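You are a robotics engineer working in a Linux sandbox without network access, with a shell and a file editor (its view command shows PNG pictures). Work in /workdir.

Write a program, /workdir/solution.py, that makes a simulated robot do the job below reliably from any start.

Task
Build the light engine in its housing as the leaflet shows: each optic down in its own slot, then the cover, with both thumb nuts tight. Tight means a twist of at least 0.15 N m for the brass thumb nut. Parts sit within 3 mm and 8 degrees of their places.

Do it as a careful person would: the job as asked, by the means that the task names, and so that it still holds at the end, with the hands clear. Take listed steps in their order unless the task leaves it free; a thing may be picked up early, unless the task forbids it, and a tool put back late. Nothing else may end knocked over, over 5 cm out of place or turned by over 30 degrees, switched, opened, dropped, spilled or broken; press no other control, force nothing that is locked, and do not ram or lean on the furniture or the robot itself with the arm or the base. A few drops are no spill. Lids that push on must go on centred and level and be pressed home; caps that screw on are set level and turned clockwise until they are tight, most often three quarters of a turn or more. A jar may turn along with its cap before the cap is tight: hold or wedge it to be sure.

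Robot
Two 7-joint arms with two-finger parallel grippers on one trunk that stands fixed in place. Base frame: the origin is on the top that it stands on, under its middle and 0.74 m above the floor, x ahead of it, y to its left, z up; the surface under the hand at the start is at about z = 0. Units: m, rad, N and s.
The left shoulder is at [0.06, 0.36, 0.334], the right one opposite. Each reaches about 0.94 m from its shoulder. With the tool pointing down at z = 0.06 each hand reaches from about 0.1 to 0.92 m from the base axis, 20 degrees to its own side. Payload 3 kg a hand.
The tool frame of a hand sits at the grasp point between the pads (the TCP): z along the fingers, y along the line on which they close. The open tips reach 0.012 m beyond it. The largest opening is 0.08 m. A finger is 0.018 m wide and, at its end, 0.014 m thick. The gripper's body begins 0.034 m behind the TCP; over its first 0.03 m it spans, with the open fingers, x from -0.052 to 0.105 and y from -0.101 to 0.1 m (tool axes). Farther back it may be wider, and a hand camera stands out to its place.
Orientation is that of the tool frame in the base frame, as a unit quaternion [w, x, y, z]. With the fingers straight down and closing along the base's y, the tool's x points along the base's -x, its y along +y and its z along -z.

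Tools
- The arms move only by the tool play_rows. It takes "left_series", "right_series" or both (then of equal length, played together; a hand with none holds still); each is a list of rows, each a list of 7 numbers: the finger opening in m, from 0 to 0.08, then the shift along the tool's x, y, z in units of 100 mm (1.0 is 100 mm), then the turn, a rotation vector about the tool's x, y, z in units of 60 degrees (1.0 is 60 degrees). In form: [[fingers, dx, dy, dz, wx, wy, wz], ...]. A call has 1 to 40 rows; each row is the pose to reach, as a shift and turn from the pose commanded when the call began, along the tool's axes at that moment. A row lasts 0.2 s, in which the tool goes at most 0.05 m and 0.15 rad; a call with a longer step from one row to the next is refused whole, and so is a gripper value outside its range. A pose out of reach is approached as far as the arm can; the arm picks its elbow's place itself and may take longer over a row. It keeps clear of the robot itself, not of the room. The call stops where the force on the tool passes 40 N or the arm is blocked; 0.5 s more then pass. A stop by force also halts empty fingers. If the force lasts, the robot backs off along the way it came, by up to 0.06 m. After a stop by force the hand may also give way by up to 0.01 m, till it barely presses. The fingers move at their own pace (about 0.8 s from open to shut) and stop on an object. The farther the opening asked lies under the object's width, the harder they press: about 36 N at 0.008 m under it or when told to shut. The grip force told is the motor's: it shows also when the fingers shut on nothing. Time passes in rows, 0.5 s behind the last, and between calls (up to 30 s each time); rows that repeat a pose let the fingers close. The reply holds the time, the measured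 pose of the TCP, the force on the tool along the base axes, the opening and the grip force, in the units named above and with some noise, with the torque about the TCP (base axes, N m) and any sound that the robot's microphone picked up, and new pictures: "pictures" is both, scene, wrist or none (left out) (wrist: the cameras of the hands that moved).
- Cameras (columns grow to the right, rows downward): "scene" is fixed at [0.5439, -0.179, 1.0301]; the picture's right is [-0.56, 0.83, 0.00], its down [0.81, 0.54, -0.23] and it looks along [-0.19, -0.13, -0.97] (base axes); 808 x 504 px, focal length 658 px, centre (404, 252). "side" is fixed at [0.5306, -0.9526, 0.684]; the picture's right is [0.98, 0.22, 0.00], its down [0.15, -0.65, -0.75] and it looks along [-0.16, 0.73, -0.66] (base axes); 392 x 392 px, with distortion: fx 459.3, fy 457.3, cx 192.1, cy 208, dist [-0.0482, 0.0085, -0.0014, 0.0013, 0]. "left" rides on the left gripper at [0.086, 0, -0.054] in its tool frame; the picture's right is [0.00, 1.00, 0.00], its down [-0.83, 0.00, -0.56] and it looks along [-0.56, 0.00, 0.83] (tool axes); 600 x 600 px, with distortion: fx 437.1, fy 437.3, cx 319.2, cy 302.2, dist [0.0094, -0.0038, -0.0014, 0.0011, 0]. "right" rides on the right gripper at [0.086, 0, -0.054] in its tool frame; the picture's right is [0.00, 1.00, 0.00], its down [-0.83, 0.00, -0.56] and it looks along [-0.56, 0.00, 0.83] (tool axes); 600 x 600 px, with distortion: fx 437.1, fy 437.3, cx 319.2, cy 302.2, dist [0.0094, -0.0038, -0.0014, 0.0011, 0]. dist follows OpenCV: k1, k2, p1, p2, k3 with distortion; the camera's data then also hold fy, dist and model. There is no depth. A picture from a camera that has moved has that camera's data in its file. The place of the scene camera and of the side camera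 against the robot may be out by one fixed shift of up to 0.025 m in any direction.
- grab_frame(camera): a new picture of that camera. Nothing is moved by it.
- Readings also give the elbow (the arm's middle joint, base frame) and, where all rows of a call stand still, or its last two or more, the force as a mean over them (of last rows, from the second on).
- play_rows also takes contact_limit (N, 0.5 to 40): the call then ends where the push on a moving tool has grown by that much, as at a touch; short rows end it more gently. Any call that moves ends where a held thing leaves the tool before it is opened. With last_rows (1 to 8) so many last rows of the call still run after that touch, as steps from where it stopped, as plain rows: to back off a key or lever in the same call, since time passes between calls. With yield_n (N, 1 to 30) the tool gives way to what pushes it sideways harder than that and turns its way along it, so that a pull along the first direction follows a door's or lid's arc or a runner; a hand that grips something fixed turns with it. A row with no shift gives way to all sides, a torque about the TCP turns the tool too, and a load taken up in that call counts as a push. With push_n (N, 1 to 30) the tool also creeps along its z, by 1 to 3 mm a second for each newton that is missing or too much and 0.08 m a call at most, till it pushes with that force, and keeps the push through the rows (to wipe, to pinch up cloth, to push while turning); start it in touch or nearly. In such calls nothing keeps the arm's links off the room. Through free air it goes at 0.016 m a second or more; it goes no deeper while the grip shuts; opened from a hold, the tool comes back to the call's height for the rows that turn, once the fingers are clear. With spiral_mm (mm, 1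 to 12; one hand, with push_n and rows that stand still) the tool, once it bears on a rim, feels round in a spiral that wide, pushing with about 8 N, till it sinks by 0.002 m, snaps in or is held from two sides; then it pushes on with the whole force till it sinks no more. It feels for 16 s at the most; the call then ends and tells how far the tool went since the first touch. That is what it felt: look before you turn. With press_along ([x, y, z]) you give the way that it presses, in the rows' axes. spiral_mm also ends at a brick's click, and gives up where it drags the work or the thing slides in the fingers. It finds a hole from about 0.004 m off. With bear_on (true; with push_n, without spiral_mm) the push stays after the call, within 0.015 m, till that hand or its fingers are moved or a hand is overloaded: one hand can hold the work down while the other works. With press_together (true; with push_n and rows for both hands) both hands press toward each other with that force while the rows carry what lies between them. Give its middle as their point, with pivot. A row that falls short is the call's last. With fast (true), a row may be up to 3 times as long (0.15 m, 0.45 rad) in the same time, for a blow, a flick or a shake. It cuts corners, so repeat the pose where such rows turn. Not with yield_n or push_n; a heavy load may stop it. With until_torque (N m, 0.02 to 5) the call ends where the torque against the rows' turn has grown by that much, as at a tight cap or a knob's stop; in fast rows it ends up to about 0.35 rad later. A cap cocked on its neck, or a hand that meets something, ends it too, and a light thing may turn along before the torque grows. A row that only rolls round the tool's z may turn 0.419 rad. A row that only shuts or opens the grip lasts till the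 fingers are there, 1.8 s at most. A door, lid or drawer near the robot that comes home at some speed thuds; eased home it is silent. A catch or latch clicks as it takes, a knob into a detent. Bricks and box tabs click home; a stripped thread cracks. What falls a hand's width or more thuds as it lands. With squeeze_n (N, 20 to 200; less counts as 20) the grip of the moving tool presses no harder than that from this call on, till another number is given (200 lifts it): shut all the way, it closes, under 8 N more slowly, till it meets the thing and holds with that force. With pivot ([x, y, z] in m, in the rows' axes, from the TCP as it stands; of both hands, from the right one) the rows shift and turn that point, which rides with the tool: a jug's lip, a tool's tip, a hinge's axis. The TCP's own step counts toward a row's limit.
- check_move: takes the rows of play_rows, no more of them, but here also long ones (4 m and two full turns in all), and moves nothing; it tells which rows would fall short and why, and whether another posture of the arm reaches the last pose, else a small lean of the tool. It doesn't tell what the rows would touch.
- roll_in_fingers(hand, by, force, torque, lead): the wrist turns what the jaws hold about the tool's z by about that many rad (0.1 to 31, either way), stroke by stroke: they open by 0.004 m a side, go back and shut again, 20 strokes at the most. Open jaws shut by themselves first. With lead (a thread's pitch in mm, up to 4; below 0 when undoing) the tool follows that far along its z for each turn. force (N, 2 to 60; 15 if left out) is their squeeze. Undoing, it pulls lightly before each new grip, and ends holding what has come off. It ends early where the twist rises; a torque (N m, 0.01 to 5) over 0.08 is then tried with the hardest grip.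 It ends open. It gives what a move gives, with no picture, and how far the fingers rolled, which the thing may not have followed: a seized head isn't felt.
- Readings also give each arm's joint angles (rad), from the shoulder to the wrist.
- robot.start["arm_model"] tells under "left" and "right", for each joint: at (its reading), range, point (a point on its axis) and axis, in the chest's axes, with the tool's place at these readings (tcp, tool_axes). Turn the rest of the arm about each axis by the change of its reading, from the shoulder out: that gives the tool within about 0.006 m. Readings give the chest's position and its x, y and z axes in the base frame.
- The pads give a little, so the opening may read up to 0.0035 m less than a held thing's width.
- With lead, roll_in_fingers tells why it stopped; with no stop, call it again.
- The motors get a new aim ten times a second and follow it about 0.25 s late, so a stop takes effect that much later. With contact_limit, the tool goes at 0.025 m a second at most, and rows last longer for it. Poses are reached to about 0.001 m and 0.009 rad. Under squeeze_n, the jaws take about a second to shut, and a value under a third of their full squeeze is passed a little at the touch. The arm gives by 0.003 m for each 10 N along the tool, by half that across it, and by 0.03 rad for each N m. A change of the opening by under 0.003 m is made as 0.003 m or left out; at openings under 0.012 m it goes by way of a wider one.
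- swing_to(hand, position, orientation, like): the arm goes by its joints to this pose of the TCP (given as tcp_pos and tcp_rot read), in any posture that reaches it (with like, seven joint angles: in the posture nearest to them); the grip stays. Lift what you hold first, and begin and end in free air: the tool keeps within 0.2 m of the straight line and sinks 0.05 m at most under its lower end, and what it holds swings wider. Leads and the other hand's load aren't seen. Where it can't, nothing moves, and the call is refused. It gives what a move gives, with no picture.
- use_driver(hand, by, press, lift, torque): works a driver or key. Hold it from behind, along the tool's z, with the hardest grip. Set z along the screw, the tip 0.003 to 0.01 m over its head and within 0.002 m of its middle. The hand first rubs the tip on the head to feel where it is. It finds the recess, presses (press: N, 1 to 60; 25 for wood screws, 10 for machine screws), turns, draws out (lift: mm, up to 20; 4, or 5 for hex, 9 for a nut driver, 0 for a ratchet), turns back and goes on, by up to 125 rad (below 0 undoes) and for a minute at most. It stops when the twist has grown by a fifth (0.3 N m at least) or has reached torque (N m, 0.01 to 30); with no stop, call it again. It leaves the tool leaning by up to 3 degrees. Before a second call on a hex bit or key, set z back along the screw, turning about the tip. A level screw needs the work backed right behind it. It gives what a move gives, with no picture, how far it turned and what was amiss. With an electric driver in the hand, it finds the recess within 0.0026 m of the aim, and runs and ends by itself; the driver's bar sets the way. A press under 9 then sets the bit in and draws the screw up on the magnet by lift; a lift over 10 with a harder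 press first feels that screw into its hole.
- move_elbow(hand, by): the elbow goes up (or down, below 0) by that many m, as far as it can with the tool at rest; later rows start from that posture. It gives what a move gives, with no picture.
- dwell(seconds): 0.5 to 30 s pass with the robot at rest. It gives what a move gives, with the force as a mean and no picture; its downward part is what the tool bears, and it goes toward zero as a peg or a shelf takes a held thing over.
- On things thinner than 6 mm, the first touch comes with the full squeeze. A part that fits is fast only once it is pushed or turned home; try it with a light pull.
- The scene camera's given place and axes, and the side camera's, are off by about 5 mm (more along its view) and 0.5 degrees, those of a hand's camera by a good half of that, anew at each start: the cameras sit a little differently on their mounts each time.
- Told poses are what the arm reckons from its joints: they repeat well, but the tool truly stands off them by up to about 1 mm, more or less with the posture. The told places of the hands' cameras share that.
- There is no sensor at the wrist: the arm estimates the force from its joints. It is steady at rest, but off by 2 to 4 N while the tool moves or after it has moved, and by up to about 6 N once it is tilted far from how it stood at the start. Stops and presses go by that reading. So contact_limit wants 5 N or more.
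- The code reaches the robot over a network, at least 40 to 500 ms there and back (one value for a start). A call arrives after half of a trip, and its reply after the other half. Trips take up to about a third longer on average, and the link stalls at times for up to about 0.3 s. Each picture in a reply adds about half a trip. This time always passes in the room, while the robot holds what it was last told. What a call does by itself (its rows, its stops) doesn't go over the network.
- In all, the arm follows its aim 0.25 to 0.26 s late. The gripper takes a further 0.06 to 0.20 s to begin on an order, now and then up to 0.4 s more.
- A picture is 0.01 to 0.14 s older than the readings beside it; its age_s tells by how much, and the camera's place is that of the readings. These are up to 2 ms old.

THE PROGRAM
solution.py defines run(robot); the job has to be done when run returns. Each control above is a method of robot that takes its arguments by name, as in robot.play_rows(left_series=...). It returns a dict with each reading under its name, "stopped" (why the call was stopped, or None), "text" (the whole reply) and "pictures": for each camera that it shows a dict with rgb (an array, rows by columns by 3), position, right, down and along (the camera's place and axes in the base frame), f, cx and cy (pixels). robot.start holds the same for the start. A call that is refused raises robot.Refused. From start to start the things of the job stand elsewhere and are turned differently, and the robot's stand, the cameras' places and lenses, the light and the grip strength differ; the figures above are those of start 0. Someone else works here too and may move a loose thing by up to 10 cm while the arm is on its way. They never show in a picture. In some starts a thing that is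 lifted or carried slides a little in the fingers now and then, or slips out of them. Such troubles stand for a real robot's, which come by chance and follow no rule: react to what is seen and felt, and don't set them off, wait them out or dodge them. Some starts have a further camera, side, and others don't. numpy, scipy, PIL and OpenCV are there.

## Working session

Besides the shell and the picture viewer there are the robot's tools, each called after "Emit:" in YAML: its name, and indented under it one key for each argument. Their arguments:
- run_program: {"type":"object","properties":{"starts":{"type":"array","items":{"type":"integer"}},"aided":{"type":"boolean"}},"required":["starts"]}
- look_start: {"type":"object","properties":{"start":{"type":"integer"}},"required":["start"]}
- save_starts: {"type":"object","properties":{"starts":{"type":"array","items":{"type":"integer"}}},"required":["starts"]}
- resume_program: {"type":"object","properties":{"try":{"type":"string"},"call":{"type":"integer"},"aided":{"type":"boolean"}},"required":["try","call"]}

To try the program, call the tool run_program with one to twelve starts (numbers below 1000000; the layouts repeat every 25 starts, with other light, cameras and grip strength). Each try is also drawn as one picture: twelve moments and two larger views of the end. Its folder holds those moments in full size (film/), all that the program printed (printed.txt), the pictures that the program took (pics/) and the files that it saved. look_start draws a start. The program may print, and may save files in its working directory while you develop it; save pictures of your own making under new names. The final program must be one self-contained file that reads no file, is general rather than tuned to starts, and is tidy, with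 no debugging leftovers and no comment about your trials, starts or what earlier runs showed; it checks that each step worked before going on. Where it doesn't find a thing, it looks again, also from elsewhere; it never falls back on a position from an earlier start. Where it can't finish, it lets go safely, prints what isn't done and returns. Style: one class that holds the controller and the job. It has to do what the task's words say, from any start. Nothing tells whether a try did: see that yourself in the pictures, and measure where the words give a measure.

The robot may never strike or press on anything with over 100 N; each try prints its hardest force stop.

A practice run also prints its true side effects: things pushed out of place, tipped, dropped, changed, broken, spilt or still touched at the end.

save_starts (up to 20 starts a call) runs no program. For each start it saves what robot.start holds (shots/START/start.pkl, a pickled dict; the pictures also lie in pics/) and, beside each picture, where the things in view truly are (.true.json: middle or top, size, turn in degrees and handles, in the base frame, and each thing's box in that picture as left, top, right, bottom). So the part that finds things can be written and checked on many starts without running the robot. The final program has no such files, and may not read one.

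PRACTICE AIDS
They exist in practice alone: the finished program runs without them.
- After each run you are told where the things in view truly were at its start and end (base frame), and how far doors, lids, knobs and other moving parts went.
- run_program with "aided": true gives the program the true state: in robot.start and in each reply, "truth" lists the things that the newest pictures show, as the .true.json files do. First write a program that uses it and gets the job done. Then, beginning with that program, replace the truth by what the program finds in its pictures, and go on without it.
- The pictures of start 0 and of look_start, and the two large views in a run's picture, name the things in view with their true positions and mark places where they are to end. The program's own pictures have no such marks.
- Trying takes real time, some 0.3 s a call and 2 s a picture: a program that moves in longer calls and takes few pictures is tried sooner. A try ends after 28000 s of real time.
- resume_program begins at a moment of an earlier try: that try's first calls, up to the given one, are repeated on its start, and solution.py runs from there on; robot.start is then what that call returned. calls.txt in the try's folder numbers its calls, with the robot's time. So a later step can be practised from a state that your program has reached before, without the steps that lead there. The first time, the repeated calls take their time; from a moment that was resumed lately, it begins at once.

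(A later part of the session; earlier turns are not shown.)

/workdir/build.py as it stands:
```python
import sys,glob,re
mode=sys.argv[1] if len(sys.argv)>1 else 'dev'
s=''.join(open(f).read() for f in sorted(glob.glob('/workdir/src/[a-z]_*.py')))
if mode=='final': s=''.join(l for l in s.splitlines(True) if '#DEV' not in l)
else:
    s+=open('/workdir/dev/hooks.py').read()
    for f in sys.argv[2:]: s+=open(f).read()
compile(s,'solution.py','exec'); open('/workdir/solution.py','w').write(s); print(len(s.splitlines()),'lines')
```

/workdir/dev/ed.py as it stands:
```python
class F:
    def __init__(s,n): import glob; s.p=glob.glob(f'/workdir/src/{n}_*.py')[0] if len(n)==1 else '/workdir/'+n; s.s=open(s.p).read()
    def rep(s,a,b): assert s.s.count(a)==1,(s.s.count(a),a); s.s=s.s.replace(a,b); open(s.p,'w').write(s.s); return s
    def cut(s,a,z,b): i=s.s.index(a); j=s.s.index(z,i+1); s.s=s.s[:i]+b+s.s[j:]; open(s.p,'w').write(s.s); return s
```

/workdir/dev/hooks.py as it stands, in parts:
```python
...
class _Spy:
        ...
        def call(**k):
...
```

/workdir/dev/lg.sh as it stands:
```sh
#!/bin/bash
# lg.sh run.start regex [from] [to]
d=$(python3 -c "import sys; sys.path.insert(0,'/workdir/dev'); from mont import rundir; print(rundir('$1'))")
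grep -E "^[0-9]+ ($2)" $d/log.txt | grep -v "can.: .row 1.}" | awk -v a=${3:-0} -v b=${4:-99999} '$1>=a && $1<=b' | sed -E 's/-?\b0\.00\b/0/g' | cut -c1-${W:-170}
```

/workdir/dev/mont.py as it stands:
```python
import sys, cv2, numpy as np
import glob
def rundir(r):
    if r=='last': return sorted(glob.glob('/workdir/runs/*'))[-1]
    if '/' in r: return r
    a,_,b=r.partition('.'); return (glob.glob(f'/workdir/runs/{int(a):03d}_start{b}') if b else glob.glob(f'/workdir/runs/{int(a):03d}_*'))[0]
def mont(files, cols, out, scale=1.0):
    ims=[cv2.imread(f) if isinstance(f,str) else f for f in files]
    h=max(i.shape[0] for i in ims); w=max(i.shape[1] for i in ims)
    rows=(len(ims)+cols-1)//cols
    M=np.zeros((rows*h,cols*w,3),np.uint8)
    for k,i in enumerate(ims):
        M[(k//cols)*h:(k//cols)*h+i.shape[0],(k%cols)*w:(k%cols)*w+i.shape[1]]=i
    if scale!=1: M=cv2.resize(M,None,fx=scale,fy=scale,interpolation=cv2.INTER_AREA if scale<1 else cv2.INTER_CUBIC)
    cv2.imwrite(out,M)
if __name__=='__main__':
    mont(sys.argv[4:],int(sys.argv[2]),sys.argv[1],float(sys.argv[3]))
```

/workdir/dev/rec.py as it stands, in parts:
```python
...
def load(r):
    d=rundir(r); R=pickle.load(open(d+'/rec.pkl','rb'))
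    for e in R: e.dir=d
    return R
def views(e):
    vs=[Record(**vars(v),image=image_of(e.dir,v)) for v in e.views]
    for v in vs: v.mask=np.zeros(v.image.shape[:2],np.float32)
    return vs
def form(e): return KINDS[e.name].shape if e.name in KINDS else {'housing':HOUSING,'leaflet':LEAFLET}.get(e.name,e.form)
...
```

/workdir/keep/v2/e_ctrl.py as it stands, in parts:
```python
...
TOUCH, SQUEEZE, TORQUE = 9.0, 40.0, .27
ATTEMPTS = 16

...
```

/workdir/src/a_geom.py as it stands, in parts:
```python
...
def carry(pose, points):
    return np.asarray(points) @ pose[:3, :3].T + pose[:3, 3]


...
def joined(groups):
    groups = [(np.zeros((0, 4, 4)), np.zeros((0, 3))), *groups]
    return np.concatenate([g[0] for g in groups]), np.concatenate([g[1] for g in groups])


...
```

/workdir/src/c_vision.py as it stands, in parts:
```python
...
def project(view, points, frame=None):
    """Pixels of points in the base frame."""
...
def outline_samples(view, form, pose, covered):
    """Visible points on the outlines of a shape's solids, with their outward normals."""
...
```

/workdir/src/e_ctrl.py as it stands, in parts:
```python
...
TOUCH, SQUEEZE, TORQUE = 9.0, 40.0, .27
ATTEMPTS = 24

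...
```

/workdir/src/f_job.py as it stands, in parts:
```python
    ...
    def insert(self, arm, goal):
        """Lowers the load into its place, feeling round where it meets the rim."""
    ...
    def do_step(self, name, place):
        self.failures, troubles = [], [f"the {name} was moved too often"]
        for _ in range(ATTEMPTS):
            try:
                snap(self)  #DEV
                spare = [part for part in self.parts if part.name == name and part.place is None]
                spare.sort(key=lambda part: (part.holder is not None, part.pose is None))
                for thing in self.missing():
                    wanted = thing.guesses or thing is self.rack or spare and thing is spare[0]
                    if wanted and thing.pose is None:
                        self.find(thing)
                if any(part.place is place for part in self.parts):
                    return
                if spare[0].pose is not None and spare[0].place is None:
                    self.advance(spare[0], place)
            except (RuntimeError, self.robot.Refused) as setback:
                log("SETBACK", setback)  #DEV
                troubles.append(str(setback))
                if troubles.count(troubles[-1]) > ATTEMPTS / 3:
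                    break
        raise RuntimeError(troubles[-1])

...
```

```bash
cd /workdir && python3 - <<'E'
import sys; sys.path.insert(0,'dev')
from ed import *
F('e').rep('ATTEMPTS = 16','ATTEMPTS = 24')
F('f').rep('> ATTEMPTS / 2:','> ATTEMPTS / 3:')
E
python3 build.py dev; cat dev/dry2.sh dev/dry4.sh; (timeout 560 dev/dry2.sh "range(25)" 0,4,15,16,17,18 > /tmp/o1 2>&1); tail -32 /tmp/o1 | cut -c1-150
```

```text
1993 lines
#!/bin/bash
cd /workdir; export OMP_NUM_THREADS=1 OPENBLAS_NUM_THREADS=1
timeout 560 python3 dev/dry.py "list($1)[0::2]" $2 > /tmp/a.txt 2>&1 &  timeout 560 python3 dev/dry.py "list($1)[1::2]" $2 > /tmp/b.txt 2>&1; wait; sort -n /tmp/a.txt /tmp/b.txt
#!/bin/bash
cd /workdir; export OMP_NUM_THREADS=1 OPENBLAS_NUM_THREADS=1
timeout 560 python3 dev/dry3.py "list($1)[0::2]" $2 > /tmp/a.txt 2>&1 &  timeout 560 python3 dev/dry3.py "list($1)[1::2]" $2 > /tmp/b.txt 2>&1; wait; sort -n /tmp/a.txt /tmp/b.txt
0 25s prism>:31 objec>:15 nut>:40
1 2s prism*:35 mirro*:23 objec*:29 nut*:37
2 2s prism:51 objec:56 nut*:14 nut*:39
3 2s objec*:5 cover*:14 nut*:16
4 3s prism*:22 mirro:46 objec*:51 cover*:6 nut*:10 nut*:27
5 3s prism*:25 mirro:50 objec*:28 nut*:30
6 3s nut*:10 nut*:27
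7 2s objec*:19 cover*:22 nut*:41
8 9s prism*:27 objec>*:24 objec*:56 nut*:20 nut*:28
9 3s prism*:22 mirro:45 objec*:35 cover*:7 nut*:48
10 8s objec>:25 nut*:10
11 9s objec>:36 objec*:43 nut*:21
12 8s prism*:41 mirro:45 objec>:30 objec*:39 cover*:27 nut*:12 nut*:29
13 19s objec>:30 objec*:28 cover>:29 nut>:50
14 9s prism*:43 mirro:51 objec*:42 nut>:71 nut*:21
15 3s prism*:22 objec*:20 cover*:17 nut*:13 nut*:27
16 15s objec*:5 cover*:6 nut*:11 nut>*:16
17 12s objec*:34 cover*:24 nut>:51
18 14s objec>:65 objec*:11 cover*:7 nut*:10 nut>*:27
19 9s objec>:27 cover*:21
20 20s prism*:23 objec>:15 nut>:16
21 8s mirro:45 objec>:59 objec*:10 cover*:9 nut*:15
22 11s objec*:6 cover*:13 nut*:10 nut>*:30
23 2s objec*:9 cover*:7 nut*:11
24 3s prism*:22 mirro:46 objec*:22 cover*:16
```

Emit:
run_program:
  starts: [57,64,76,50,63,68,70,71,72,55,61,52]

```text
start 57: the program ran to its end; ended at 1639 s after 739 calls; force stops 0; side effects: none; picture: runs/043_start57/film.png
truly, at the start (base frame, m): ultraviolet filter middle [0.567, -0.426, 0.027], turned -66.0 degrees; lens array middle [0.48, -0.466, 0.027], turned -66.0 degrees; lens array middle [0.536, -0.513, 0.027], turned -66.0 degrees; polarising converter middle [0.623, -0.473, 0.027], turned -66.0 degrees; condenser middle [0.449, -0.553, 0.027], turned -66.0 degrees; yellow colour splitter middle [0.507, -0.526, 0.027], turned -66.0 degrees; pink colour splitter middle [0.509, -0.453, 0.027], turned -66.0 degrees; fold mirror middle [0.421, -0.493, 0.027], turned -66.0 degrees; fold mirror middle [0.594, -0.486, 0.027], turned -66.0 degrees; fold mirror middle [0.596, -0.413, 0.027], turned -66.0 degrees; relay lens middle [0.538, -0.44, 0.027], turned -66.0 degrees; blue picture panel middle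 [0.565, -0.5, 0.034], turned -66.0 degrees; green picture panel middle [0.45, -0.479, 0.034], turned -66.0 degrees; red picture panel middle [0.478, -0.539, 0.034], turned -66.0 degrees; cross prism middle [0.317, -0.425, 0.017], turned 119.0 degrees; flanged objective middle [0.275, -0.362, 0.02], turned 3.0 degrees
truly, at the end (base frame, m): ultraviolet filter middle [0.28, -0.1, 0.031], turned 45.0 degrees; lens array middle [0.296, -0.117, 0.031], turned 44.0 degrees; lens array middle [0.313, -0.134, 0.031], turned 44.0 degrees; polarising converter middle [0.33, -0.151, 0.031], turned 45.0 degrees; condenser middle [0.349, -0.169, 0.031], turned 45.0 degrees; yellow colour splitter middle [0.379, -0.2, 0.031], turned -90.0 degrees; pink colour splitter middle [0.416, -0.237, 0.031], turned -91.0 degrees; fold mirror middle [0.331, -0.247, 0.031], turned 90.0 degrees; fold mirror middle [0.454, -0.275, 0.031], turned -90.0 degrees; fold mirror middle [0.406, -0.322, 0.031], turned 0.0 degrees; relay lens middle [0.43, -0.298, 0.031], turned -46.0 degrees; blue picture panel middle [0.352, -0.268, 0.038], turned 45.0 degrees; green picture panel middle [0.385, -0.268, 0.038], turned -45.0 degrees; red picture panel middle [0.386, -0.302, 0.038], turned 45.0 degrees; cross prism middle [0.368, -0.285, 0.029], turned 135.0 degrees; flanged objective middle [0.33, -0.323, 0.032], turned -45.0 degrees
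All optics sit in their slots, the cover is on and both thumb nuts are tight.

start 64: the program ran to its end; ended at 1833 s after 737 calls; force stops 0; side effects: none; picture: runs/043_start64/film.png
truly, at the start (base frame, m): ultraviolet filter middle [0.582, -0.378, 0.027], turned -78.0 degrees; lens array middle [0.488, -0.397, 0.027], turned -78.0 degrees; lens array middle [0.533, -0.455, 0.027], turned -78.0 degrees; polarising converter middle [0.627, -0.436, 0.027], turned -78.0 degrees; condenser middle [0.439, -0.475, 0.027], turned -78.0 degrees; yellow colour splitter middle [0.501, -0.462, 0.027], turned -78.0 degrees; pink colour splitter middle [0.519, -0.391, 0.027], turned -78.0 degrees; fold mirror middle [0.425, -0.411, 0.027], turned -78.0 degrees; fold mirror middle [0.595, -0.442, 0.027], turned -78.0 degrees; fold mirror middle [0.613, -0.371, 0.027], turned -78.0 degrees; relay lens middle [0.55, -0.384, 0.027], turned -78.0 degrees; blue picture panel middle [0.564, -0.449, 0.034], turned -78.0 degrees; green picture panel middle [0.456, -0.404, 0.034], turned -78.0 degrees; red picture panel middle [0.47, -0.468, 0.034], turned -78.0 degrees; cross prism middle [0.229, -0.416, 0.017], turned 65.0 degrees; flanged objective middle [0.161, -0.246, 0.02], turned -81.0 degrees
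truly, at the end (base frame, m): ultraviolet filter middle [0.244, -0.064, 0.031], turned 45.0 degrees; lens array middle [0.261, -0.082, 0.031], turned 45.0 degrees; lens array middle [0.278, -0.098, 0.031], turned 45.0 degrees; polarising converter middle [0.295, -0.115, 0.031], turned 45.0 degrees; condenser middle [0.313, -0.134, 0.031], turned 45.0 degrees; yellow colour splitter middle [0.344, -0.164, 0.031], turned -90.0 degrees; pink colour splitter middle [0.381, -0.201, 0.031], turned -90.0 degrees; fold mirror middle [0.296, -0.212, 0.031], turned 90.0 degrees; fold mirror middle [0.418, -0.239, 0.031], turned -90.0 degrees; fold mirror middle [0.37, -0.287, 0.031], turned 0.0 degrees; relay lens middle [0.394, -0.263, 0.031], turned -45.0 degrees; blue picture panel middle [0.316, -0.232, 0.038], turned -135.0 degrees; green picture panel middle [0.35, -0.232, 0.038], turned -45.0 degrees; red picture panel middle [0.35, -0.266, 0.038], turned -135.0 degrees; cross prism middle [0.333, -0.25, 0.029], turned 45.0 degrees; flanged objective middle [0.296, -0.287, 0.032], turned -45.0 degrees
All optics sit in their slots, the cover is on and both thumb nuts are tight.

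start 76: the program ran to its end; ended at 1846 s after 971 calls; force stops 0; side effects: none; picture: runs/043_start76/film.png
truly, at the start (base frame, m): ultraviolet filter middle [0.179, 0.046, 0.027], turned -137.0 degrees; lens array middle [0.113, 0.116, 0.027], turned -137.0 degrees; lens array middle [0.087, 0.047, 0.027], turned -137.0 degrees; polarising converter middle [0.152, -0.023, 0.027], turned -137.0 degrees; condenser middle [0.021, 0.118, 0.027], turned -137.0 degrees; yellow colour splitter middle [0.065, 0.071, 0.027], turned -137.0 degrees; pink colour splitter middle [0.135, 0.092, 0.027], turned -137.0 degrees; fold mirror middle [0.07, 0.163, 0.027], turned -137.0 degrees; fold mirror middle [0.13, 0.001, 0.027], turned -137.0 degrees; fold mirror middle [0.2, 0.022, 0.027], turned -137.0 degrees; relay lens middle [0.157, 0.069, 0.027], turned -137.0 degrees; blue picture panel middle [0.109, 0.024, 0.034], turned -137.0 degrees; green picture panel middle [0.091, 0.139, 0.034], turned -137.0 degrees; red picture panel middle [0.043, 0.094, 0.034], turned -137.0 degrees; cross prism middle [0.141, 0.218, 0.017], turned -116.0 degrees; flanged objective middle [0.236, 0.38, 0.02], turned -133.0 degrees
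truly, at the end (base frame, m): ultraviolet filter middle [0.466, 0.286, 0.031], turned -45.0 degrees; lens array middle [0.449, 0.269, 0.031], turned 135.0 degrees; lens array middle [0.432, 0.252, 0.031], turned -45.0 degrees; polarising converter middle [0.415, 0.236, 0.031], turned -45.0 degrees; condenser middle [0.397, 0.217, 0.031], turned -45.0 degrees; yellow colour splitter middle [0.366, 0.187, 0.031], turned 0.0 degrees; pink colour splitter middle [0.329, 0.149, 0.031], turned 180.0 degrees; fold mirror middle [0.318, 0.235, 0.031], turned 0.0 degrees; fold mirror middle [0.292, 0.112, 0.031], turned -180.0 degrees; fold mirror middle [0.243, 0.16, 0.031], turned -90.0 degrees; relay lens middle [0.268, 0.136, 0.031], turned -135.0 degrees; blue picture panel middle [0.298, 0.214, 0.038], turned -45.0 degrees; green picture panel middle [0.298, 0.181, 0.038], turned -135.0 degrees; red picture panel middle [0.264, 0.18, 0.038], turned 135.0 degrees; cross prism middle [0.281, 0.197, 0.029], turned -135.0 degrees; flanged objective middle [0.243, 0.235, 0.032], turned -135.0 degrees
All optics sit in their slots, the cover is on and both thumb nuts are tight.

start 50: the program ran to its end; ended at 1931 s after 712 calls; force stops 0; side effects: none; picture: runs/043_start50/film.png
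truly, at the start (base frame, m): ultraviolet filter middle [0.593, -0.366, 0.027], turned -55.0 degrees; lens array middle [0.514, -0.421, 0.027], turned -55.0 degrees; lens array middle [0.578, -0.457, 0.027], turned -55.0 degrees; polarising converter middle [0.657, -0.402, 0.027], turned -55.0 degrees; condenser middle [0.499, -0.512, 0.027], turned -55.0 degrees; yellow colour splitter middle [0.552, -0.475, 0.027], turned -55.0 degrees; pink colour splitter middle [0.54, -0.403, 0.027], turned -55.0 degrees; fold mirror middle [0.462, -0.458, 0.027], turned -55.0 degrees; fold mirror middle [0.631, -0.42, 0.027], turned -55.0 degrees; fold mirror middle [0.619, -0.348, 0.027], turned -55.0 degrees; relay lens middle [0.567, -0.384, 0.027], turned -55.0 degrees; blue picture panel middle [0.604, -0.438, 0.034], turned -55.0 degrees; green picture panel middle [0.488, -0.439, 0.034], turned -55.0 degrees; red picture panel middle [0.526, -0.493, 0.034], turned -55.0 degrees; flanged objective middle [0.327, -0.057, 0.02], turned 4.0 degrees; optics cover middle [0.228, -0.018, 0.01], turned 44.0 degrees
truly, at the end (base frame, m): ultraviolet filter middle [0.279, -0.1, 0.031], turned 45.0 degrees; polarising converter middle [0.331, -0.15, 0.031], turned 45.0 degrees; pink colour splitter middle [0.417, -0.237, 0.031], turned -90.0 degrees; fold mirror middle [0.331, -0.247, 0.031], turned 90.0 degrees; fold mirror middle [0.454, -0.274, 0.031], turned -90.0 degrees; fold mirror middle [0.406, -0.323, 0.031], turned 0.0 degrees; relay lens middle [0.43, -0.299, 0.031], turned -45.0 degrees; blue picture panel middle [0.352, -0.268, 0.038], turned 45.0 degrees; green picture panel middle [0.386, -0.268, 0.038], turned -45.0 degrees; red picture panel middle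 [0.386, -0.302, 0.038], turned 45.0 degrees; cross prism middle [0.368, -0.285, 0.029], turned 45.0 degrees; flanged objective middle [0.331, -0.322, 0.032], turned -45.0 degrees; optics cover middle [0.373, -0.194, 0.06], turned -45.0 degrees; brass thumb nut middle [0.267, -0.088, 0.063], turned 113.0 degrees; brass thumb nut middle [0.478, -0.298, 0.063], turned 52.0 degrees
All optics sit in their slots, the cover is on and both thumb nuts are tight.

start 63: the program ran to its end; ended at 1571 s after 682 calls; force stops 1, the hardest at 65 N; side effects: none; picture: runs/043_start63/film.png
truly, at the start (base frame, m): ultraviolet filter middle [0.562, -0.328, 0.027], turned -59.0 degrees; lens array middle [0.48, -0.378, 0.027], turned -59.0 degrees; lens array middle [0.541, -0.417, 0.027], turned -59.0 degrees; polarising converter middle [0.623, -0.368, 0.027], turned -59.0 degrees; condenser middle [0.459, -0.467, 0.027], turned -59.0 degrees; yellow colour splitter middle [0.514, -0.434, 0.027], turned -59.0 degrees; pink colour splitter middle [0.507, -0.361, 0.027], turned -59.0 degrees; fold mirror middle [0.425, -0.411, 0.027], turned -59.0 degrees; fold mirror middle [0.596, -0.384, 0.027], turned -59.0 degrees; fold mirror middle [0.589, -0.311, 0.027], turned -59.0 degrees; relay lens middle [0.534, -0.344, 0.027], turned -59.0 degrees; blue picture panel middle [0.569, -0.401, 0.034], turned -59.0 degrees; green picture panel middle [0.452, -0.394, 0.034], turned -59.0 degrees; red picture panel middle [0.486, -0.451, 0.034], turned -59.0 degrees; cross prism middle [0.45, -0.115, 0.017], turned -63.0 degrees; flanged objective middle [0.056, 0.098, 0.02], turned -177.0 degrees
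truly, at the end (base frame, m): ultraviolet filter middle [0.244, -0.065, 0.031], turned 45.0 degrees; lens array middle [0.261, -0.082, 0.031], turned 45.0 degrees; lens array middle [0.277, -0.098, 0.031], turned 45.0 degrees; polarising converter middle [0.295, -0.115, 0.031], turned 45.0 degrees; condenser middle [0.313, -0.133, 0.031], turned 45.0 degrees; yellow colour splitter middle [0.344, -0.165, 0.031], turned -90.0 degrees; pink colour splitter middle [0.381, -0.202, 0.031], turned -90.0 degrees; fold mirror middle [0.295, -0.212, 0.031], turned 90.0 degrees; fold mirror middle [0.418, -0.239, 0.031], turned -90.0 degrees; fold mirror middle [0.37, -0.287, 0.031], turned 0.0 degrees; relay lens middle [0.395, -0.263, 0.031], turned -45.0 degrees; blue picture panel middle [0.316, -0.233, 0.038], turned 45.0 degrees; green picture panel middle [0.35, -0.232, 0.038], turned -45.0 degrees; red picture panel middle [0.35, -0.266, 0.038], turned 45.0 degrees; cross prism middle [0.333, -0.25, 0.029], turned -45.0 degrees; flanged objective middle [0.296, -0.287, 0.032], turned -45.0 degrees
All optics sit in their slots, the cover is on and both thumb nuts are tight.

start 68: the program ran to its end; ended at 1714 s after 626 calls; force stops 1, the hardest at 40 N; side effects: none; picture: runs/043_start68/film.png
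truly, at the start (base frame, m): ultraviolet filter middle [0.526, -0.409, 0.027], turned -14.0 degrees; lens array middle [0.503, -0.502, 0.027], turned -14.0 degrees; lens array middle [0.575, -0.487, 0.027], turned -14.0 degrees; polarising converter middle [0.598, -0.394, 0.027], turned -14.0 degrees; condenser middle [0.551, -0.58, 0.027], turned -14.0 degrees; yellow colour splitter middle [0.567, -0.518, 0.027], turned -14.0 degrees; pink colour splitter middle [0.511, -0.471, 0.027], turned -14.0 degrees; fold mirror middle [0.487, -0.564, 0.027], turned -14.0 degrees; fold mirror middle [0.59, -0.425, 0.027], turned -14.0 degrees; fold mirror middle [0.534, -0.378, 0.027], turned -14.0 degrees; relay lens middle [0.518, -0.44, 0.027], turned -14.0 degrees; blue picture panel middle [0.582, -0.456, 0.034], turned -14.0 degrees; green picture panel middle [0.495, -0.533, 0.034], turned -14.0 degrees; red picture panel middle [0.559, -0.549, 0.034], turned -14.0 degrees; cross prism middle [0.372, -0.431, 0.017], turned 2.0 degrees; flanged objective middle [0.2, -0.383, 0.02], turned -11.0 degrees
truly, at the end (base frame, m): ultraviolet filter middle [0.279, -0.099, 0.031], turned 45.0 degrees; lens array middle [0.296, -0.117, 0.031], turned 45.0 degrees; lens array middle [0.313, -0.133, 0.031], turned 45.0 degrees; polarising converter middle [0.331, -0.151, 0.031], turned 45.0 degrees; condenser middle [0.349, -0.169, 0.031], turned 45.0 degrees; yellow colour splitter middle [0.379, -0.2, 0.031], turned 90.0 degrees; pink colour splitter middle [0.417, -0.237, 0.031], turned 90.0 degrees; fold mirror middle [0.331, -0.248, 0.031], turned 90.0 degrees; fold mirror middle [0.454, -0.275, 0.031], turned 90.0 degrees; fold mirror middle [0.406, -0.322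, 0.031], turned 0.0 degrees; relay lens middle [0.43, -0.299, 0.031], turned -45.0 degrees; blue picture panel middle [0.352, -0.268, 0.038], turned 45.0 degrees; green picture panel middle [0.385, -0.268, 0.038], turned -45.0 degrees; red picture panel middle [0.386, -0.302, 0.038], turned 45.0 degrees; cross prism middle [0.369, -0.285, 0.029], turned 45.0 degrees; flanged objective middle [0.331, -0.322, 0.032], turned -45.0 degrees
All optics sit in their slots, the cover is on and both thumb nuts are tight.

start 70: the program ran to its end; ended at 1465 s after 623 calls; force stops 0; side effects: none; picture: runs/043_start70/film.png
truly, at the start (base frame, m): ultraviolet filter middle [0.554, -0.346, 0.027], turned -36.0 degrees; lens array middle [0.497, -0.424, 0.027], turned -36.0 degrees; lens array middle [0.57, -0.436, 0.027], turned -36.0 degrees; polarising converter middle [0.626, -0.359, 0.027], turned -36.0 degrees; condenser middle [0.513, -0.514, 0.027], turned -36.0 degrees; yellow colour splitter middle [0.551, -0.462, 0.027], turned -36.0 degrees; pink colour splitter middle [0.516, -0.398, 0.027], turned -36.0 degrees; fold mirror middle [0.46, -0.476, 0.027], turned -36.0 degrees; fold mirror middle [0.607, -0.385, 0.027], turned -36.0 degrees; fold mirror middle [0.572, -0.32, 0.027], turned -36.0 degrees; relay lens middle [0.535, -0.372, 0.027], turned -36.0 degrees; blue picture panel middle [0.588, -0.41, 0.034], turned -36.0 degrees; green picture panel middle [0.479, -0.45, 0.034], turned -36.0 degrees; red picture panel middle [0.532, -0.488, 0.034], turned -36.0 degrees; cross prism middle [0.209, -0.331, 0.017], turned 3.0 degrees; flanged objective middle [0.476, -0.178, 0.02], turned -134.0 degrees
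truly, at the end (base frame, m): ultraviolet filter middle [0.279, -0.1, 0.031], turned 45.0 degrees; lens array middle [0.296, -0.117, 0.031], turned 45.0 degrees; lens array middle [0.313, -0.134, 0.031], turned 45.0 degrees; polarising converter middle [0.331, -0.151, 0.031], turned 45.0 degrees; condenser middle [0.349, -0.169, 0.031], turned 45.0 degrees; yellow colour splitter middle [0.379, -0.199, 0.031], turned 90.0 degrees; pink colour splitter middle [0.416, -0.237, 0.031], turned -90.0 degrees; fold mirror middle [0.331, -0.247, 0.031], turned 90.0 degrees; fold mirror middle [0.454, -0.275, 0.031], turned -90.0 degrees; fold mirror middle [0.406, -0.322, 0.031], turned 0.0 degrees; relay lens middle [0.43, -0.299, 0.031], turned -45.0 degrees; blue picture panel middle [0.351, -0.268, 0.038], turned 45.0 degrees; green picture panel middle [0.386, -0.268, 0.038], turned -45.0 degrees; red picture panel middle [0.385, -0.302, 0.038], turned 45.0 degrees; cross prism middle [0.369, -0.285, 0.029], turned 45.0 degrees; flanged objective middle [0.331, -0.323, 0.032], turned -45.0 degrees
All optics sit in their slots, the cover is on and both thumb nuts are tight.

start 71: the program ran to its end; ended at 1512 s after 678 calls; force stops 1, the hardest at 53 N; side effects: none; picture: runs/043_start71/film.png
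truly, at the start (base frame, m): ultraviolet filter middle [0.596, -0.426, 0.027], turned -69.0 degrees; lens array middle [0.507, -0.461, 0.027], turned -69.0 degrees; lens array middle [0.561, -0.511, 0.027], turned -69.0 degrees; polarising converter middle [0.65, -0.475, 0.027], turned -69.0 degrees; condenser middle [0.472, -0.546, 0.027], turned -69.0 degrees; yellow colour splitter middle [0.531, -0.522, 0.027], turned -69.0 degrees; pink colour splitter middle [0.537, -0.449, 0.027], turned -69.0 degrees; fold mirror middle [0.448, -0.484, 0.027], turned -69.0 degrees; fold mirror middle [0.621, -0.487, 0.027], turned -69.0 degrees; fold mirror middle [0.626, -0.414, 0.027], turned -69.0 degrees; relay lens middle [0.567, -0.437, 0.027], turned -69.0 degrees; blue picture panel middle [0.591, -0.499, 0.034], turned -69.0 degrees; green picture panel middle [0.477, -0.473, 0.034], turned -69.0 degrees; red picture panel middle [0.501, -0.534, 0.034], turned -69.0 degrees; cross prism middle [0.535, -0.213, 0.017], turned -78.0 degrees; flanged objective middle [0.15, -0.257, 0.02], turned 70.0 degrees
truly, at the end (base frame, m): 
solution.py:1931: UserWarning: Gimbal lock detected. Setting third angle to zero since it is not possible to uniquely determine all angles.
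  _LOG.write("%d %s\n" % (_N.calls, " ".join(map(_f, a)))); _LOG.flush()
Stopped: the fingers did not close on the converter. Not done: converter, objective, cover, nut, nut.

start 72: the program ran to its end; ended at 1514 s after 604 calls; force stops 0; side effects: none; picture: runs/043_start72/film.png
truly, at the start (base frame, m): ultraviolet filter middle [0.526, -0.386, 0.027], turned -48.0 degrees; lens array middle [0.455, -0.45, 0.027], turned -48.0 degrees; lens array middle [0.523, -0.478, 0.027], turned -48.0 degrees; polarising converter middle [0.594, -0.413, 0.027], turned -48.0 degrees; condenser middle [0.452, -0.542, 0.027], turned -48.0 degrees; yellow colour splitter middle [0.499, -0.499, 0.027], turned -48.0 degrees; pink colour splitter middle [0.479, -0.429, 0.027], turned -48.0 degrees; fold mirror middle [0.408, -0.493, 0.027], turned -48.0 degrees; fold mirror middle [0.57, -0.435, 0.027], turned -48.0 degrees; fold mirror middle [0.55, -0.364, 0.027], turned -48.0 degrees; relay lens middle [0.502, -0.407, 0.027], turned -48.0 degrees; blue picture panel middle [0.547, -0.456, 0.034], turned -48.0 degrees; green picture panel middle [0.431, -0.472, 0.034], turned -48.0 degrees; red picture panel middle [0.476, -0.521, 0.034], turned -48.0 degrees; cross prism middle [0.258, -0.213, 0.017], turned 112.0 degrees; flanged objective middle [0.156, -0.143, 0.02], turned -44.0 degrees
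truly, at the end (base frame, m): ultraviolet filter middle [0.279, -0.1, 0.031], turned 45.0 degrees; lens array middle [0.296, -0.117, 0.031], turned 45.0 degrees; lens array middle [0.313, -0.134, 0.031], turned 45.0 degrees; polarising converter middle [0.331, -0.151, 0.031], turned 45.0 degrees; condenser middle [0.349, -0.169, 0.031], turned 45.0 degrees; yellow colour splitter middle [0.379, -0.2, 0.031], turned -90.0 degrees; pink colour splitter middle [0.416, -0.237, 0.031], turned -91.0 degrees; fold mirror middle [0.331, -0.247, 0.031], turned 90.0 degrees; fold mirror middle [0.454, -0.275, 0.031], turned -90.0 degrees; fold mirror middle [0.406, -0.322, 0.031], turned 0.0 degrees; relay lens middle [0.43, -0.299, 0.031], turned -45.0 degrees; blue picture panel middle [0.351, -0.268, 0.038], turned 45.0 degrees; green picture panel middle [0.386, -0.268, 0.038], turned -45.0 degrees; red picture panel middle [0.385, -0.302, 0.038], turned 45.0 degrees; cross prism middle [0.368, -0.285, 0.029], turned 135.0 degrees; flanged objective middle [0.331, -0.323, 0.032], turned -44.0 degrees
All optics sit in their slots, the cover is on and both thumb nuts are tight.

start 55: the program ran to its end; ended at 2472 s after 1005 calls; force stops 0; side effects: none; picture: runs/043_start55/film.png
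truly, at the start (base frame, m): ultraviolet filter middle [0.408, -0.373, 0.027], turned -27.0 degrees; lens array middle [0.364, -0.459, 0.027], turned -27.0 degrees; lens array middle [0.438, -0.46, 0.027], turned -27.0 degrees; polarising converter middle [0.481, -0.375, 0.027], turned -27.0 degrees; condenser middle [0.394, -0.546, 0.027], turned -27.0 degrees; yellow colour splitter middle [0.423, -0.489, 0.027], turned -27.0 degrees; pink colour splitter middle [0.379, -0.43, 0.027], turned -27.0 degrees; fold mirror middle [0.335, -0.516, 0.027], turned -27.0 degrees; fold mirror middle [0.467, -0.403, 0.027], turned -27.0 degrees; fold mirror middle [0.423, -0.345, 0.027], turned -27.0 degrees; relay lens middle [0.394, -0.402, 0.027], turned -27.0 degrees; blue picture panel middle [0.452, -0.432, 0.034], turned -27.0 degrees; green picture panel middle [0.35, -0.487, 0.034], turned -27.0 degrees; red picture panel middle [0.409, -0.517, 0.034], turned -27.0 degrees; cross prism middle [0.17, -0.277, 0.017], turned -159.0 degrees; flanged objective middle [0.266, -0.366, 0.02], turned -5.0 degrees
truly, at the end (base frame, m): ultraviolet filter middle [0.209, -0.029, 0.031], turned 45.0 degrees; lens array middle [0.226, -0.046, 0.031], turned 45.0 degrees; lens array middle [0.243, -0.063, 0.031], turned 45.0 degrees; polarising converter middle [0.26, -0.08, 0.031], turned 45.0 degrees; condenser middle [0.278, -0.098, 0.031], turned 45.0 degrees; yellow colour splitter middle [0.309, -0.129, 0.031], turned 90.0 degrees; pink colour splitter middle [0.346, -0.166, 0.031], turned 90.0 degrees; fold mirror middle [0.261, -0.176, 0.031], turned 90.0 degrees; fold mirror middle [0.383, -0.203, 0.031], turned 90.0 degrees; fold mirror middle [0.336, -0.252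, 0.031], turned 0.0 degrees; relay lens middle [0.359, -0.228, 0.031], turned -45.0 degrees; blue picture panel middle [0.281, -0.198, 0.038], turned 45.0 degrees; green picture panel middle [0.315, -0.198, 0.038], turned -45.0 degrees; red picture panel middle [0.315, -0.231, 0.038], turned 45.0 degrees; cross prism middle [0.298, -0.214, 0.029], turned -135.0 degrees; flanged objective middle [0.26, -0.252, 0.032], turned -45.0 degrees
solution.py:1931: UserWarning: Gimbal lock detected. Setting third angle to zero since it is not possible to uniquely determine all angles.
  _LOG.write("%d %s\n" % (_N.calls, " ".join(map(_f, a)))); _LOG.flush()
All optics sit in their slots, the cover is on and both thumb nuts are tight.

start 61: the program ran to its end; ended at 1857 s after 727 calls; force stops 0; side effects: none; picture: runs/043_start61/film.png
truly, at the start (base frame, m): ultraviolet filter middle [0.545, -0.289, 0.027], turned -48.0 degrees; lens array middle [0.473, -0.353, 0.027], turned -48.0 degrees; lens array middle [0.541, -0.381, 0.027], turned -48.0 degrees; polarising converter middle [0.612, -0.317, 0.027], turned -48.0 degrees; condenser middle [0.469, -0.445, 0.027], turned -48.0 degrees; yellow colour splitter middle [0.517, -0.403, 0.027], turned -48.0 degrees; pink colour splitter middle [0.497, -0.332, 0.027], turned -48.0 degrees; fold mirror middle [0.425, -0.396, 0.027], turned -48.0 degrees; fold mirror middle [0.589, -0.339, 0.027], turned -48.0 degrees; fold mirror middle [0.568, -0.268, 0.027], turned -48.0 degrees; relay lens middle [0.521, -0.311, 0.027], turned -48.0 degrees; blue picture panel middle [0.565, -0.36, 0.034], turned -48.0 degrees; green picture panel middle [0.449, -0.375, 0.034], turned -48.0 degrees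; red picture panel middle [0.493, -0.424, 0.034], turned -48.0 degrees; cross prism middle [0.349, -0.375, 0.017], turned -9.0 degrees; flanged objective middle [0.356, -0.05, 0.02], turned -139.0 degrees
truly, at the end (base frame, m): ultraviolet filter middle [0.208, -0.029, 0.031], turned 45.0 degrees; lens array middle [0.226, -0.046, 0.031], turned 45.0 degrees; lens array middle [0.243, -0.063, 0.031], turned 45.0 degrees; polarising converter middle [0.26, -0.08, 0.031], turned 45.0 degrees; condenser middle [0.278, -0.098, 0.031], turned 45.0 degrees; yellow colour splitter middle [0.309, -0.129, 0.031], turned 90.0 degrees; pink colour splitter middle [0.346, -0.166, 0.031], turned -90.0 degrees; fold mirror middle [0.26, -0.177, 0.031], turned 90.0 degrees; fold mirror middle [0.383, -0.203, 0.031], turned -90.0 degrees; fold mirror middle [0.335, -0.251, 0.031], turned 0.0 degrees; relay lens middle [0.359, -0.228, 0.031], turned -45.0 degrees; blue picture panel middle [0.28, -0.197, 0.038], turned -135.0 degrees; green picture panel middle [0.315, -0.197, 0.038], turned -45.0 degrees; red picture panel middle [0.315, -0.231, 0.038], turned 45.0 degrees; cross prism middle [0.298, -0.214, 0.029], turned 45.0 degrees; flanged objective middle [0.26, -0.251, 0.032], turned -45.0 degrees
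All optics sit in their slots, the cover is on and both thumb nuts are tight.

start 52: the program ran to its end; ended at 1261 s after 602 calls; force stops 0; side effects: none; picture: runs/043_start52/film.png
truly, at the start (base frame, m): ultraviolet filter middle [0.504, -0.415, 0.027], turned -68.0 degrees; lens array middle [0.415, -0.451, 0.027], turned -68.0 degrees; lens array middle [0.469, -0.5, 0.027], turned -68.0 degrees; polarising converter middle [0.558, -0.465, 0.027], turned -68.0 degrees; condenser middle [0.38, -0.536, 0.027], turned -68.0 degrees; yellow colour splitter middle [0.439, -0.512, 0.027], turned -68.0 degrees; pink colour splitter middle [0.444, -0.439, 0.027], turned -68.0 degrees; fold mirror middle [0.355, -0.474, 0.027], turned -68.0 degrees; fold mirror middle [0.528, -0.477, 0.027], turned -68.0 degrees; fold mirror middle [0.534, -0.404, 0.027], turned -68.0 degrees; relay lens middle [0.474, -0.427, 0.027], turned -68.0 degrees; blue picture panel middle [0.499, -0.489, 0.034], turned -68.0 degrees; green picture panel middle [0.385, -0.463, 0.034], turned -68.0 degrees; red picture panel middle [0.409, -0.524, 0.034], turned -68.0 degrees; cross prism middle [0.512, -0.19, 0.017], turned -15.0 degrees; flanged objective middle [0.538, -0.257, 0.02], turned 114.0 degrees
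truly, at the end (base frame, m): ultraviolet filter middle [0.279, -0.1, 0.031], turned 45.0 degrees; lens array middle [0.297, -0.117, 0.031], turned 45.0 degrees; lens array middle [0.313, -0.133, 0.031], turned 45.0 degrees; polarising converter middle [0.331, -0.151, 0.031], turned 45.0 degrees; condenser middle [0.349, -0.169, 0.031], turned 45.0 degrees; yellow colour splitter middle [0.379, -0.2, 0.031], turned -90.0 degrees; pink colour splitter middle [0.417, -0.237, 0.031], turned -90.0 degrees; fold mirror middle [0.331, -0.247, 0.031], turned 90.0 degrees; fold mirror middle [0.454, -0.275, 0.031], turned -90.0 degrees; fold mirror middle [0.406, -0.322, 0.031], turned 0.0 degrees; relay lens middle [0.43, -0.299, 0.031], turned -45.0 degrees; blue picture panel middle [0.352, -0.268, 0.038], turned 45.0 degrees; green picture panel middle [0.385, -0.268, 0.038], turned -45.0 degrees; red picture panel middle [0.386, -0.302, 0.038], turned 45.0 degrees; cross prism middle [0.369, -0.285, 0.029], turned -45.0 degrees; flanged objective middle [0.331, -0.322, 0.032], turned -45.0 degrees
All optics sit in their slots, the cover is on and both thumb nuts are tight.
```

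```bash
cd /workdir; mkdir -p keep/v3 && cp src/*.py keep/v3/; for r in 57 64 76 50 63 68 70 72 55 61 52; do echo == $r; W=125 dev/lg.sh 43.$r "SETBACK|STOP s|extra|END|REFUSED|CRASH" | grep -v "twist rose\|left the tool" | head -14; done
```

```text
== 57
340 SETBACK the ultraviolet filter does not go into its place
515 SETBACK the objective is not where it was
739 END sim 1638.60 cpu 178.50 wall 318.08
== 64
737 END sim 1832.50 cpu 173.30 wall 291.98
== 76
971 END sim 1845.70 cpu 266.21 wall 285.23
== 50
712 END sim 1930.50 cpu 160.18 wall 260.46
== 63
400 SETBACK the ultraviolet filter slipped out of the fingers
567 STOP stopped in row 3 (right hand): the force on the tool passed its limit at 65 N (the readings are from after the stop)
682 END sim 1571.10 cpu 146.24 wall 268.31
== 68
59 SETBACK the prism is not where it was
168 STOP stopped in row 23 (right hand): the force on the tool passed its limit at 40 N (the readings are from after the stop
536 SETBACK the nut is not where it was
626 END sim 1713.30 cpu 224.87 wall 271.69
== 70
623 END sim 1464.80 cpu 39.49 wall 293.38
== 72
604 END sim 1513.90 cpu 67.30 wall 244.90
== 55
73 SETBACK the prism slipped out of the fingers
126 SETBACK the prism slipped out of the fingers
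647 SETBACK the objective slipped out of the fingers
749 extra {'right hand out of reach, approached as far as the arm can': 'row 5 (row 5: joint 1, 2 at its end (1 is at the sho
752 extra {'right hand out of reach, approached as far as the arm can': 'row 1 (row 1: joint 1, 2 at its end (1 is at the sho
753 extra {'right hand out of reach, approached as far as the arm can': 'row 2 (row 2: joint 1, 2 at its end (1 is at the sho
754 extra {'right hand out of reach, approached as far as the arm can': 'row 1 (row 1: joint 1, 2 at its end (1 is at the sho
757 SETBACK the fingers did not close on the cover
802 SETBACK the nut slipped out of the fingers
1005 END sim 2471.70 cpu 615.43 wall 316.24
== 61
727 END sim 1856.70 cpu 129.91 wall 293.43
== 52
411 SETBACK the cover slipped out of the fingers
602 END sim 1261.20 cpu 78.19 wall 286.63
```

```bash
cd /workdir && ls runs/043_start71/pics | wc -l; W=150 dev/lg.sh 43.71 "SETBACK|found|STOP|extra|END|REFUSED|CRASH|option|gripped|examined|STEP|lowered|seat|locate" 360 560 | head -70
```

```text
278
362 lowered 0.14 [-0.01 -0.24 -0.14 | 0.04 0.15 0.20] [0.10 -3.10 6.20] [0.199, 0.265, 0.457, 2.803]
368 seat ultraviolet filter 2 0.94 0.87 143 [0.62 0.71 -0.36 | 1.97 0.46 0.20]
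368 STEP condenser
374 option right condenser 17.76 [0 0 29.00 | -180.00 0 -90.00] 36 [-24, 452, 37, 1, 0, 0] [34, 346, 41, 57, 0, 0]
376 locate condenser 0.94 111 [471.65 -545.20 7.66 | 0 0 -68.57] [0.04 -0.10 0 | 0 0 -0.03]
380 gripped 35.90 [-2.60 -1.20 -1.50] [-0.17 0.57 -0.14 | -0.07 -0.25 0]
385 lowered 0.15 [-0.09 0.42 -0.15 | 0.01 0.11 -0.12] [-1.50 -2.60 1.10] [0.435, 0.218, 0.089, 2.852]
391 seat condenser 2 0.87 0.80 169 [-0.08 -2.38 -0.16 | -3.26 -0.18 0.01]
391 STEP converter
393 option right converter 17.63 [0 0 29.00 | -180.00 0 -90.00] 36 [-11, 602, 37, -13, 0, 0] [38, 341, 41, 52, 0, 0]
395 locate converter 1.00 111 [650.61 -475.38 7.17 | 0 0 -68.60] [-0.01 0.11 0 | 0 0 -0.19]
399 gripped 35.90 [-1.40 -3.10 0.50] [-0.10 -0.27 -0.23 | -0.07 -0.25 -0.03]
402 STOP stopped in row 21 (right hand): the held thing left the tool; the commanded pose is now the measured one
404 SETBACK the converter slipped out of the fingers
422 examined converter 6 0.84 47.16 [344.54 -164.91 32.70 | 90.69 -10.83 -138.49]
422 found converter slant 89 [-120.24 69.59 32.63]   
424 option right converter 41.59 [0 -14.19 24.17 | -180.00 -74.31 90.00] 36.00 [37, 346, 46, 48, 14, 12] [18, 502, 18, 27, 15, -5]
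426 locate converter 0.53 73 [319.99 -135.92 32.25 | -89.31 -10.83 -138.56] [-0.90 -0.17 0.01 | -0.01 0.07 0]
430 gripped 0 [-0.10 0.60 0] [0.46 -0.12 -0.39 | -0.31 -0.37 0.02]
432 SETBACK the fingers did not close on the converter
450 examined converter 6 0.71 46.45 [315.05 -145.42 31.72 | 94.73 75.87 47.89]
450 found converter slant 91 [-116.95 60.83 31.50]   
452 option right converter 93.05 [-28.95 0 28.40 | -180.00 -63.19 0] 8.00 [35, 329, 59, 57, 30, -9] [-32, 383, 28, -73, 29, 56]
454 locate converter 0.39 49 [315.31 -145.20 31.72 | 94.73 75.87 47.98] [0.08 0.33 0.03 | -0.09 0.02 0]
458 gripped 0 [-0.10 -0.40 -0.10] [0.23 -0.60 -0.16 | 0.04 -0.19 -0.23]
460 SETBACK the fingers did not close on the converter
469 examined converter 3 0.86 25.03 [315.82 -141.65 36.06 | 102.38 80.38 53.51]
469 found converter slant 92 [-119.10 63.39 35.54]   
471 option right converter 99.26 [-29.03 0 32.95 | 180.00 -64.08 0] 8.00 [35, 334, 63, 54, 29, -5] [3, 528, 33, -168, 54, -35]
473 locate converter 0.43 61 [315.75 -141.64 36.06 | 102.38 80.38 53.30] [0 -0.04 -0.06 | 0.21 -0.03 0.01]
477 gripped 0 [0.10 -0.40 -1.40] [0.18 -0.63 -0.10 | -0.12 0.38 -0.30]
479 SETBACK the fingers did not close on the converter
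488 examined converter 3 0.86 25.57 [315.82 -141.61 35.87 | 99.36 81.05 50.81]
488 found converter slant 91 [-119.12 63.50 35.56]   
490 option right converter 112.53 [-28.87 0 33.27 | 180.00 -63.47 0] 8.00 [35, 334, 64, 54, 29, -5] [3, 528, 33, -168, 53, -35]
492 locate converter 0.45 62 [315.53 -141.84 35.87 | 99.36 81.05 50.36] [-0.06 -0.37 -0.02 | 0.44 -0.07 0.01]
496 gripped 0 [-0.60 0.10 -0.50] [-0.53 0.44 -0.65 | 0.21 -0.23 0.36]
498 SETBACK the fingers did not close on the converter
507 examined converter 3 0.81 26.62 [337.94 -163.90 29.77 | -122.60 85.35 9.76]
507 found converter slant 90 [-125.63 65.44 30.16]   
509 option right converter 121.17 [-29.00 0 34.00 | 180.00 -62.00 0] 8.00 [36, 340, 59, 52, 28, 3] [3, 528, 34, -168, 52, -34]
511 locate converter 0.38 58 [312.52 -135.52 30.00 | 47.25 90.00 0] [0 0.32 -0.11 | -0.39 0 0]
515 gripped 0 [0.70 -1.80 -0.40] [0.31 -0.35 -0.16 | -0.19 0.06 0.17]
517 SETBACK the fingers did not close on the converter
526 examined converter 3 0.75 27.25 [310.62 -136.27 31.22 | 98.57 75.65 49.25]
526 found converter slant 92 [-126.59 63.42 30.69]   
528 option right converter 59.49 [-21.67 0 23.18 | 180.00 64.18 180.00] 8.00 [38, 331, 51, -129, 29, -12] [28, 471, 40, -133, 26, 1]
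531 locate converter 0.63 59 [310.41 -136.23 31.22 | 98.57 75.65 49.33] [-0.03 -0.13 -0.17 | -0.08 0.02 0]
535 STOP stopped in row 1 (right hand): the force on the tool passed its limit at 53 N (the readings are from after the stop); the commanded pose is n
535 gripped 0 [-2.30 -0.30 -1.00] [2.16 -5.07 -4.66 | 0.56 -0.07 0.49]
537 SETBACK the fingers did not close on the converter
555 examined converter 6 0.76 67.54 [319.94 -156.76 50.10 | 162.49 -0.14 134.43]
555 found converter slant 18 [-124.45 62.57 32.15]   
559 option left converter 65.84 [0.05 0 39.00 | 180.00 0.15 0] 8.00 [-63, 579, 51, 63, 17, 5] [-50, 646, 39, 95, 0, 0]
```

```bash
cd /workdir && W=150 dev/lg.sh 43.71 "SETBACK|found|STOP|extra|END|REFUSED|CRASH|option|gripped|examined|STEP|lowered|seat|locate" 560 700 | head -40; cat > /tmp/d.py <<'E'
import sys; sys.path.insert(0,'/workdir/dev')
from rec import *
# d.py run name halfmm call...
R=load(sys.argv[1]); ims=[]; half=float(sys.argv[3])
for c in map(int,sys.argv[4:]):
    e=[e for e in R if e.op=='fit' and e.call==c and sys.argv[2] in e.name]; e=max(e[-6:],key=lambda e:e.support*e.count); vs=views(e); f=form(e)
    for v in vs:
        m=carry(e.out,f.middle); cc=project(v,m); h=half*v.fx/norm(m-v.frame[:3,3]); size=400; z=size/2/h
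        M=np.array([[z,0,size/2-z*cc[0]],[0,z,size/2-z*cc[1]]]); im=cv2.warpAffine((255*(v.image[...,::-1]/255)**.7).astype(np.uint8),M,(size,size),flags=cv2.INTER_CUBIC)
        for p in outline_samples(v,f,e.out,joined([e.covered,v.robot])).pixels: cv2.circle(im,tuple(np.round((M[:,:2]@p+M[:,2])*4).astype(int).tolist()),4,(0,255,0),-1,8,2)
        ims.append(im[::-1,::-1].copy())
mont(ims,3,'/workdir/view/m1.png')
E
cp /tmp/d.py dev/six.py; python3 dev/six.py 43.71 converter 50 422 450
```

```text
596 option left converter 26.39 [0.05 0 39.00 | 180.00 0.15 0] 8.00 [-63, 579, 51, 63, 17, 5] [-50, 646, 39, 95, 0, 0]
601 locate converter 0.63 60 [328.09 -148.62 13.86 | -17.51 -0.14 134.61] [0.01 -0.08 -0.03 | 0 -0.05 0.17]
605 gripped 0 [-0.20 -1.50 2.60] [-0.81 -0.14 -0.19 | 0.12 0.22 -0.31]
607 SETBACK the fingers did not close on the converter
625 examined converter 3 0.80 25.95 [325.76 -154.43 50.83 | -178.31 -0.05 134.92]
625 found converter slant 0 [-122.00 62.05 31.17]   
627 option left converter 19.49 [0 0 39.00 | 180.00 0 0] 8.00 [-63, 579, 51, 63, 0, 0] [-50, 646, 39, 65, 0, 0]
630 locate converter 0.38 66 [324.69 -155.42 12.00 | 0 0 135.24] [0.04 0.90 0 | 0 0 0.32]
634 gripped 0 [-1.20 1.30 1.10] [-0.70 0.30 -0.40 | 0 0 0.42]
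636 SETBACK the fingers did not close on the converter
654 examined converter 3 0.80 26.70 [329.56 -159.59 14.46 | 2.31 2.48 134.64]
654 found converter slant 0 [-116.47 62.40 31.17]   
656 option left converter 25.92 [5.00 0 39.00 | 180.00 0 180.00] 8.00 [-63, 580, 51, -118, 0, 0] [-50, 641, 39, -115, 0, 0]
665 locate converter 0.56 62 [329.73 -158.39 12.00 | 0 0 134.83] [-0.08 -0.21 0 | 0 0 0.23]
669 gripped 0 [-1.00 -0.80 -0.60] [0.32 -0.38 -0.50 | -0.13 -0.32 -0.14]
671 SETBACK the fingers did not close on the converter
678 END sim 1511.80 cpu 371.05 wall 251.57
```

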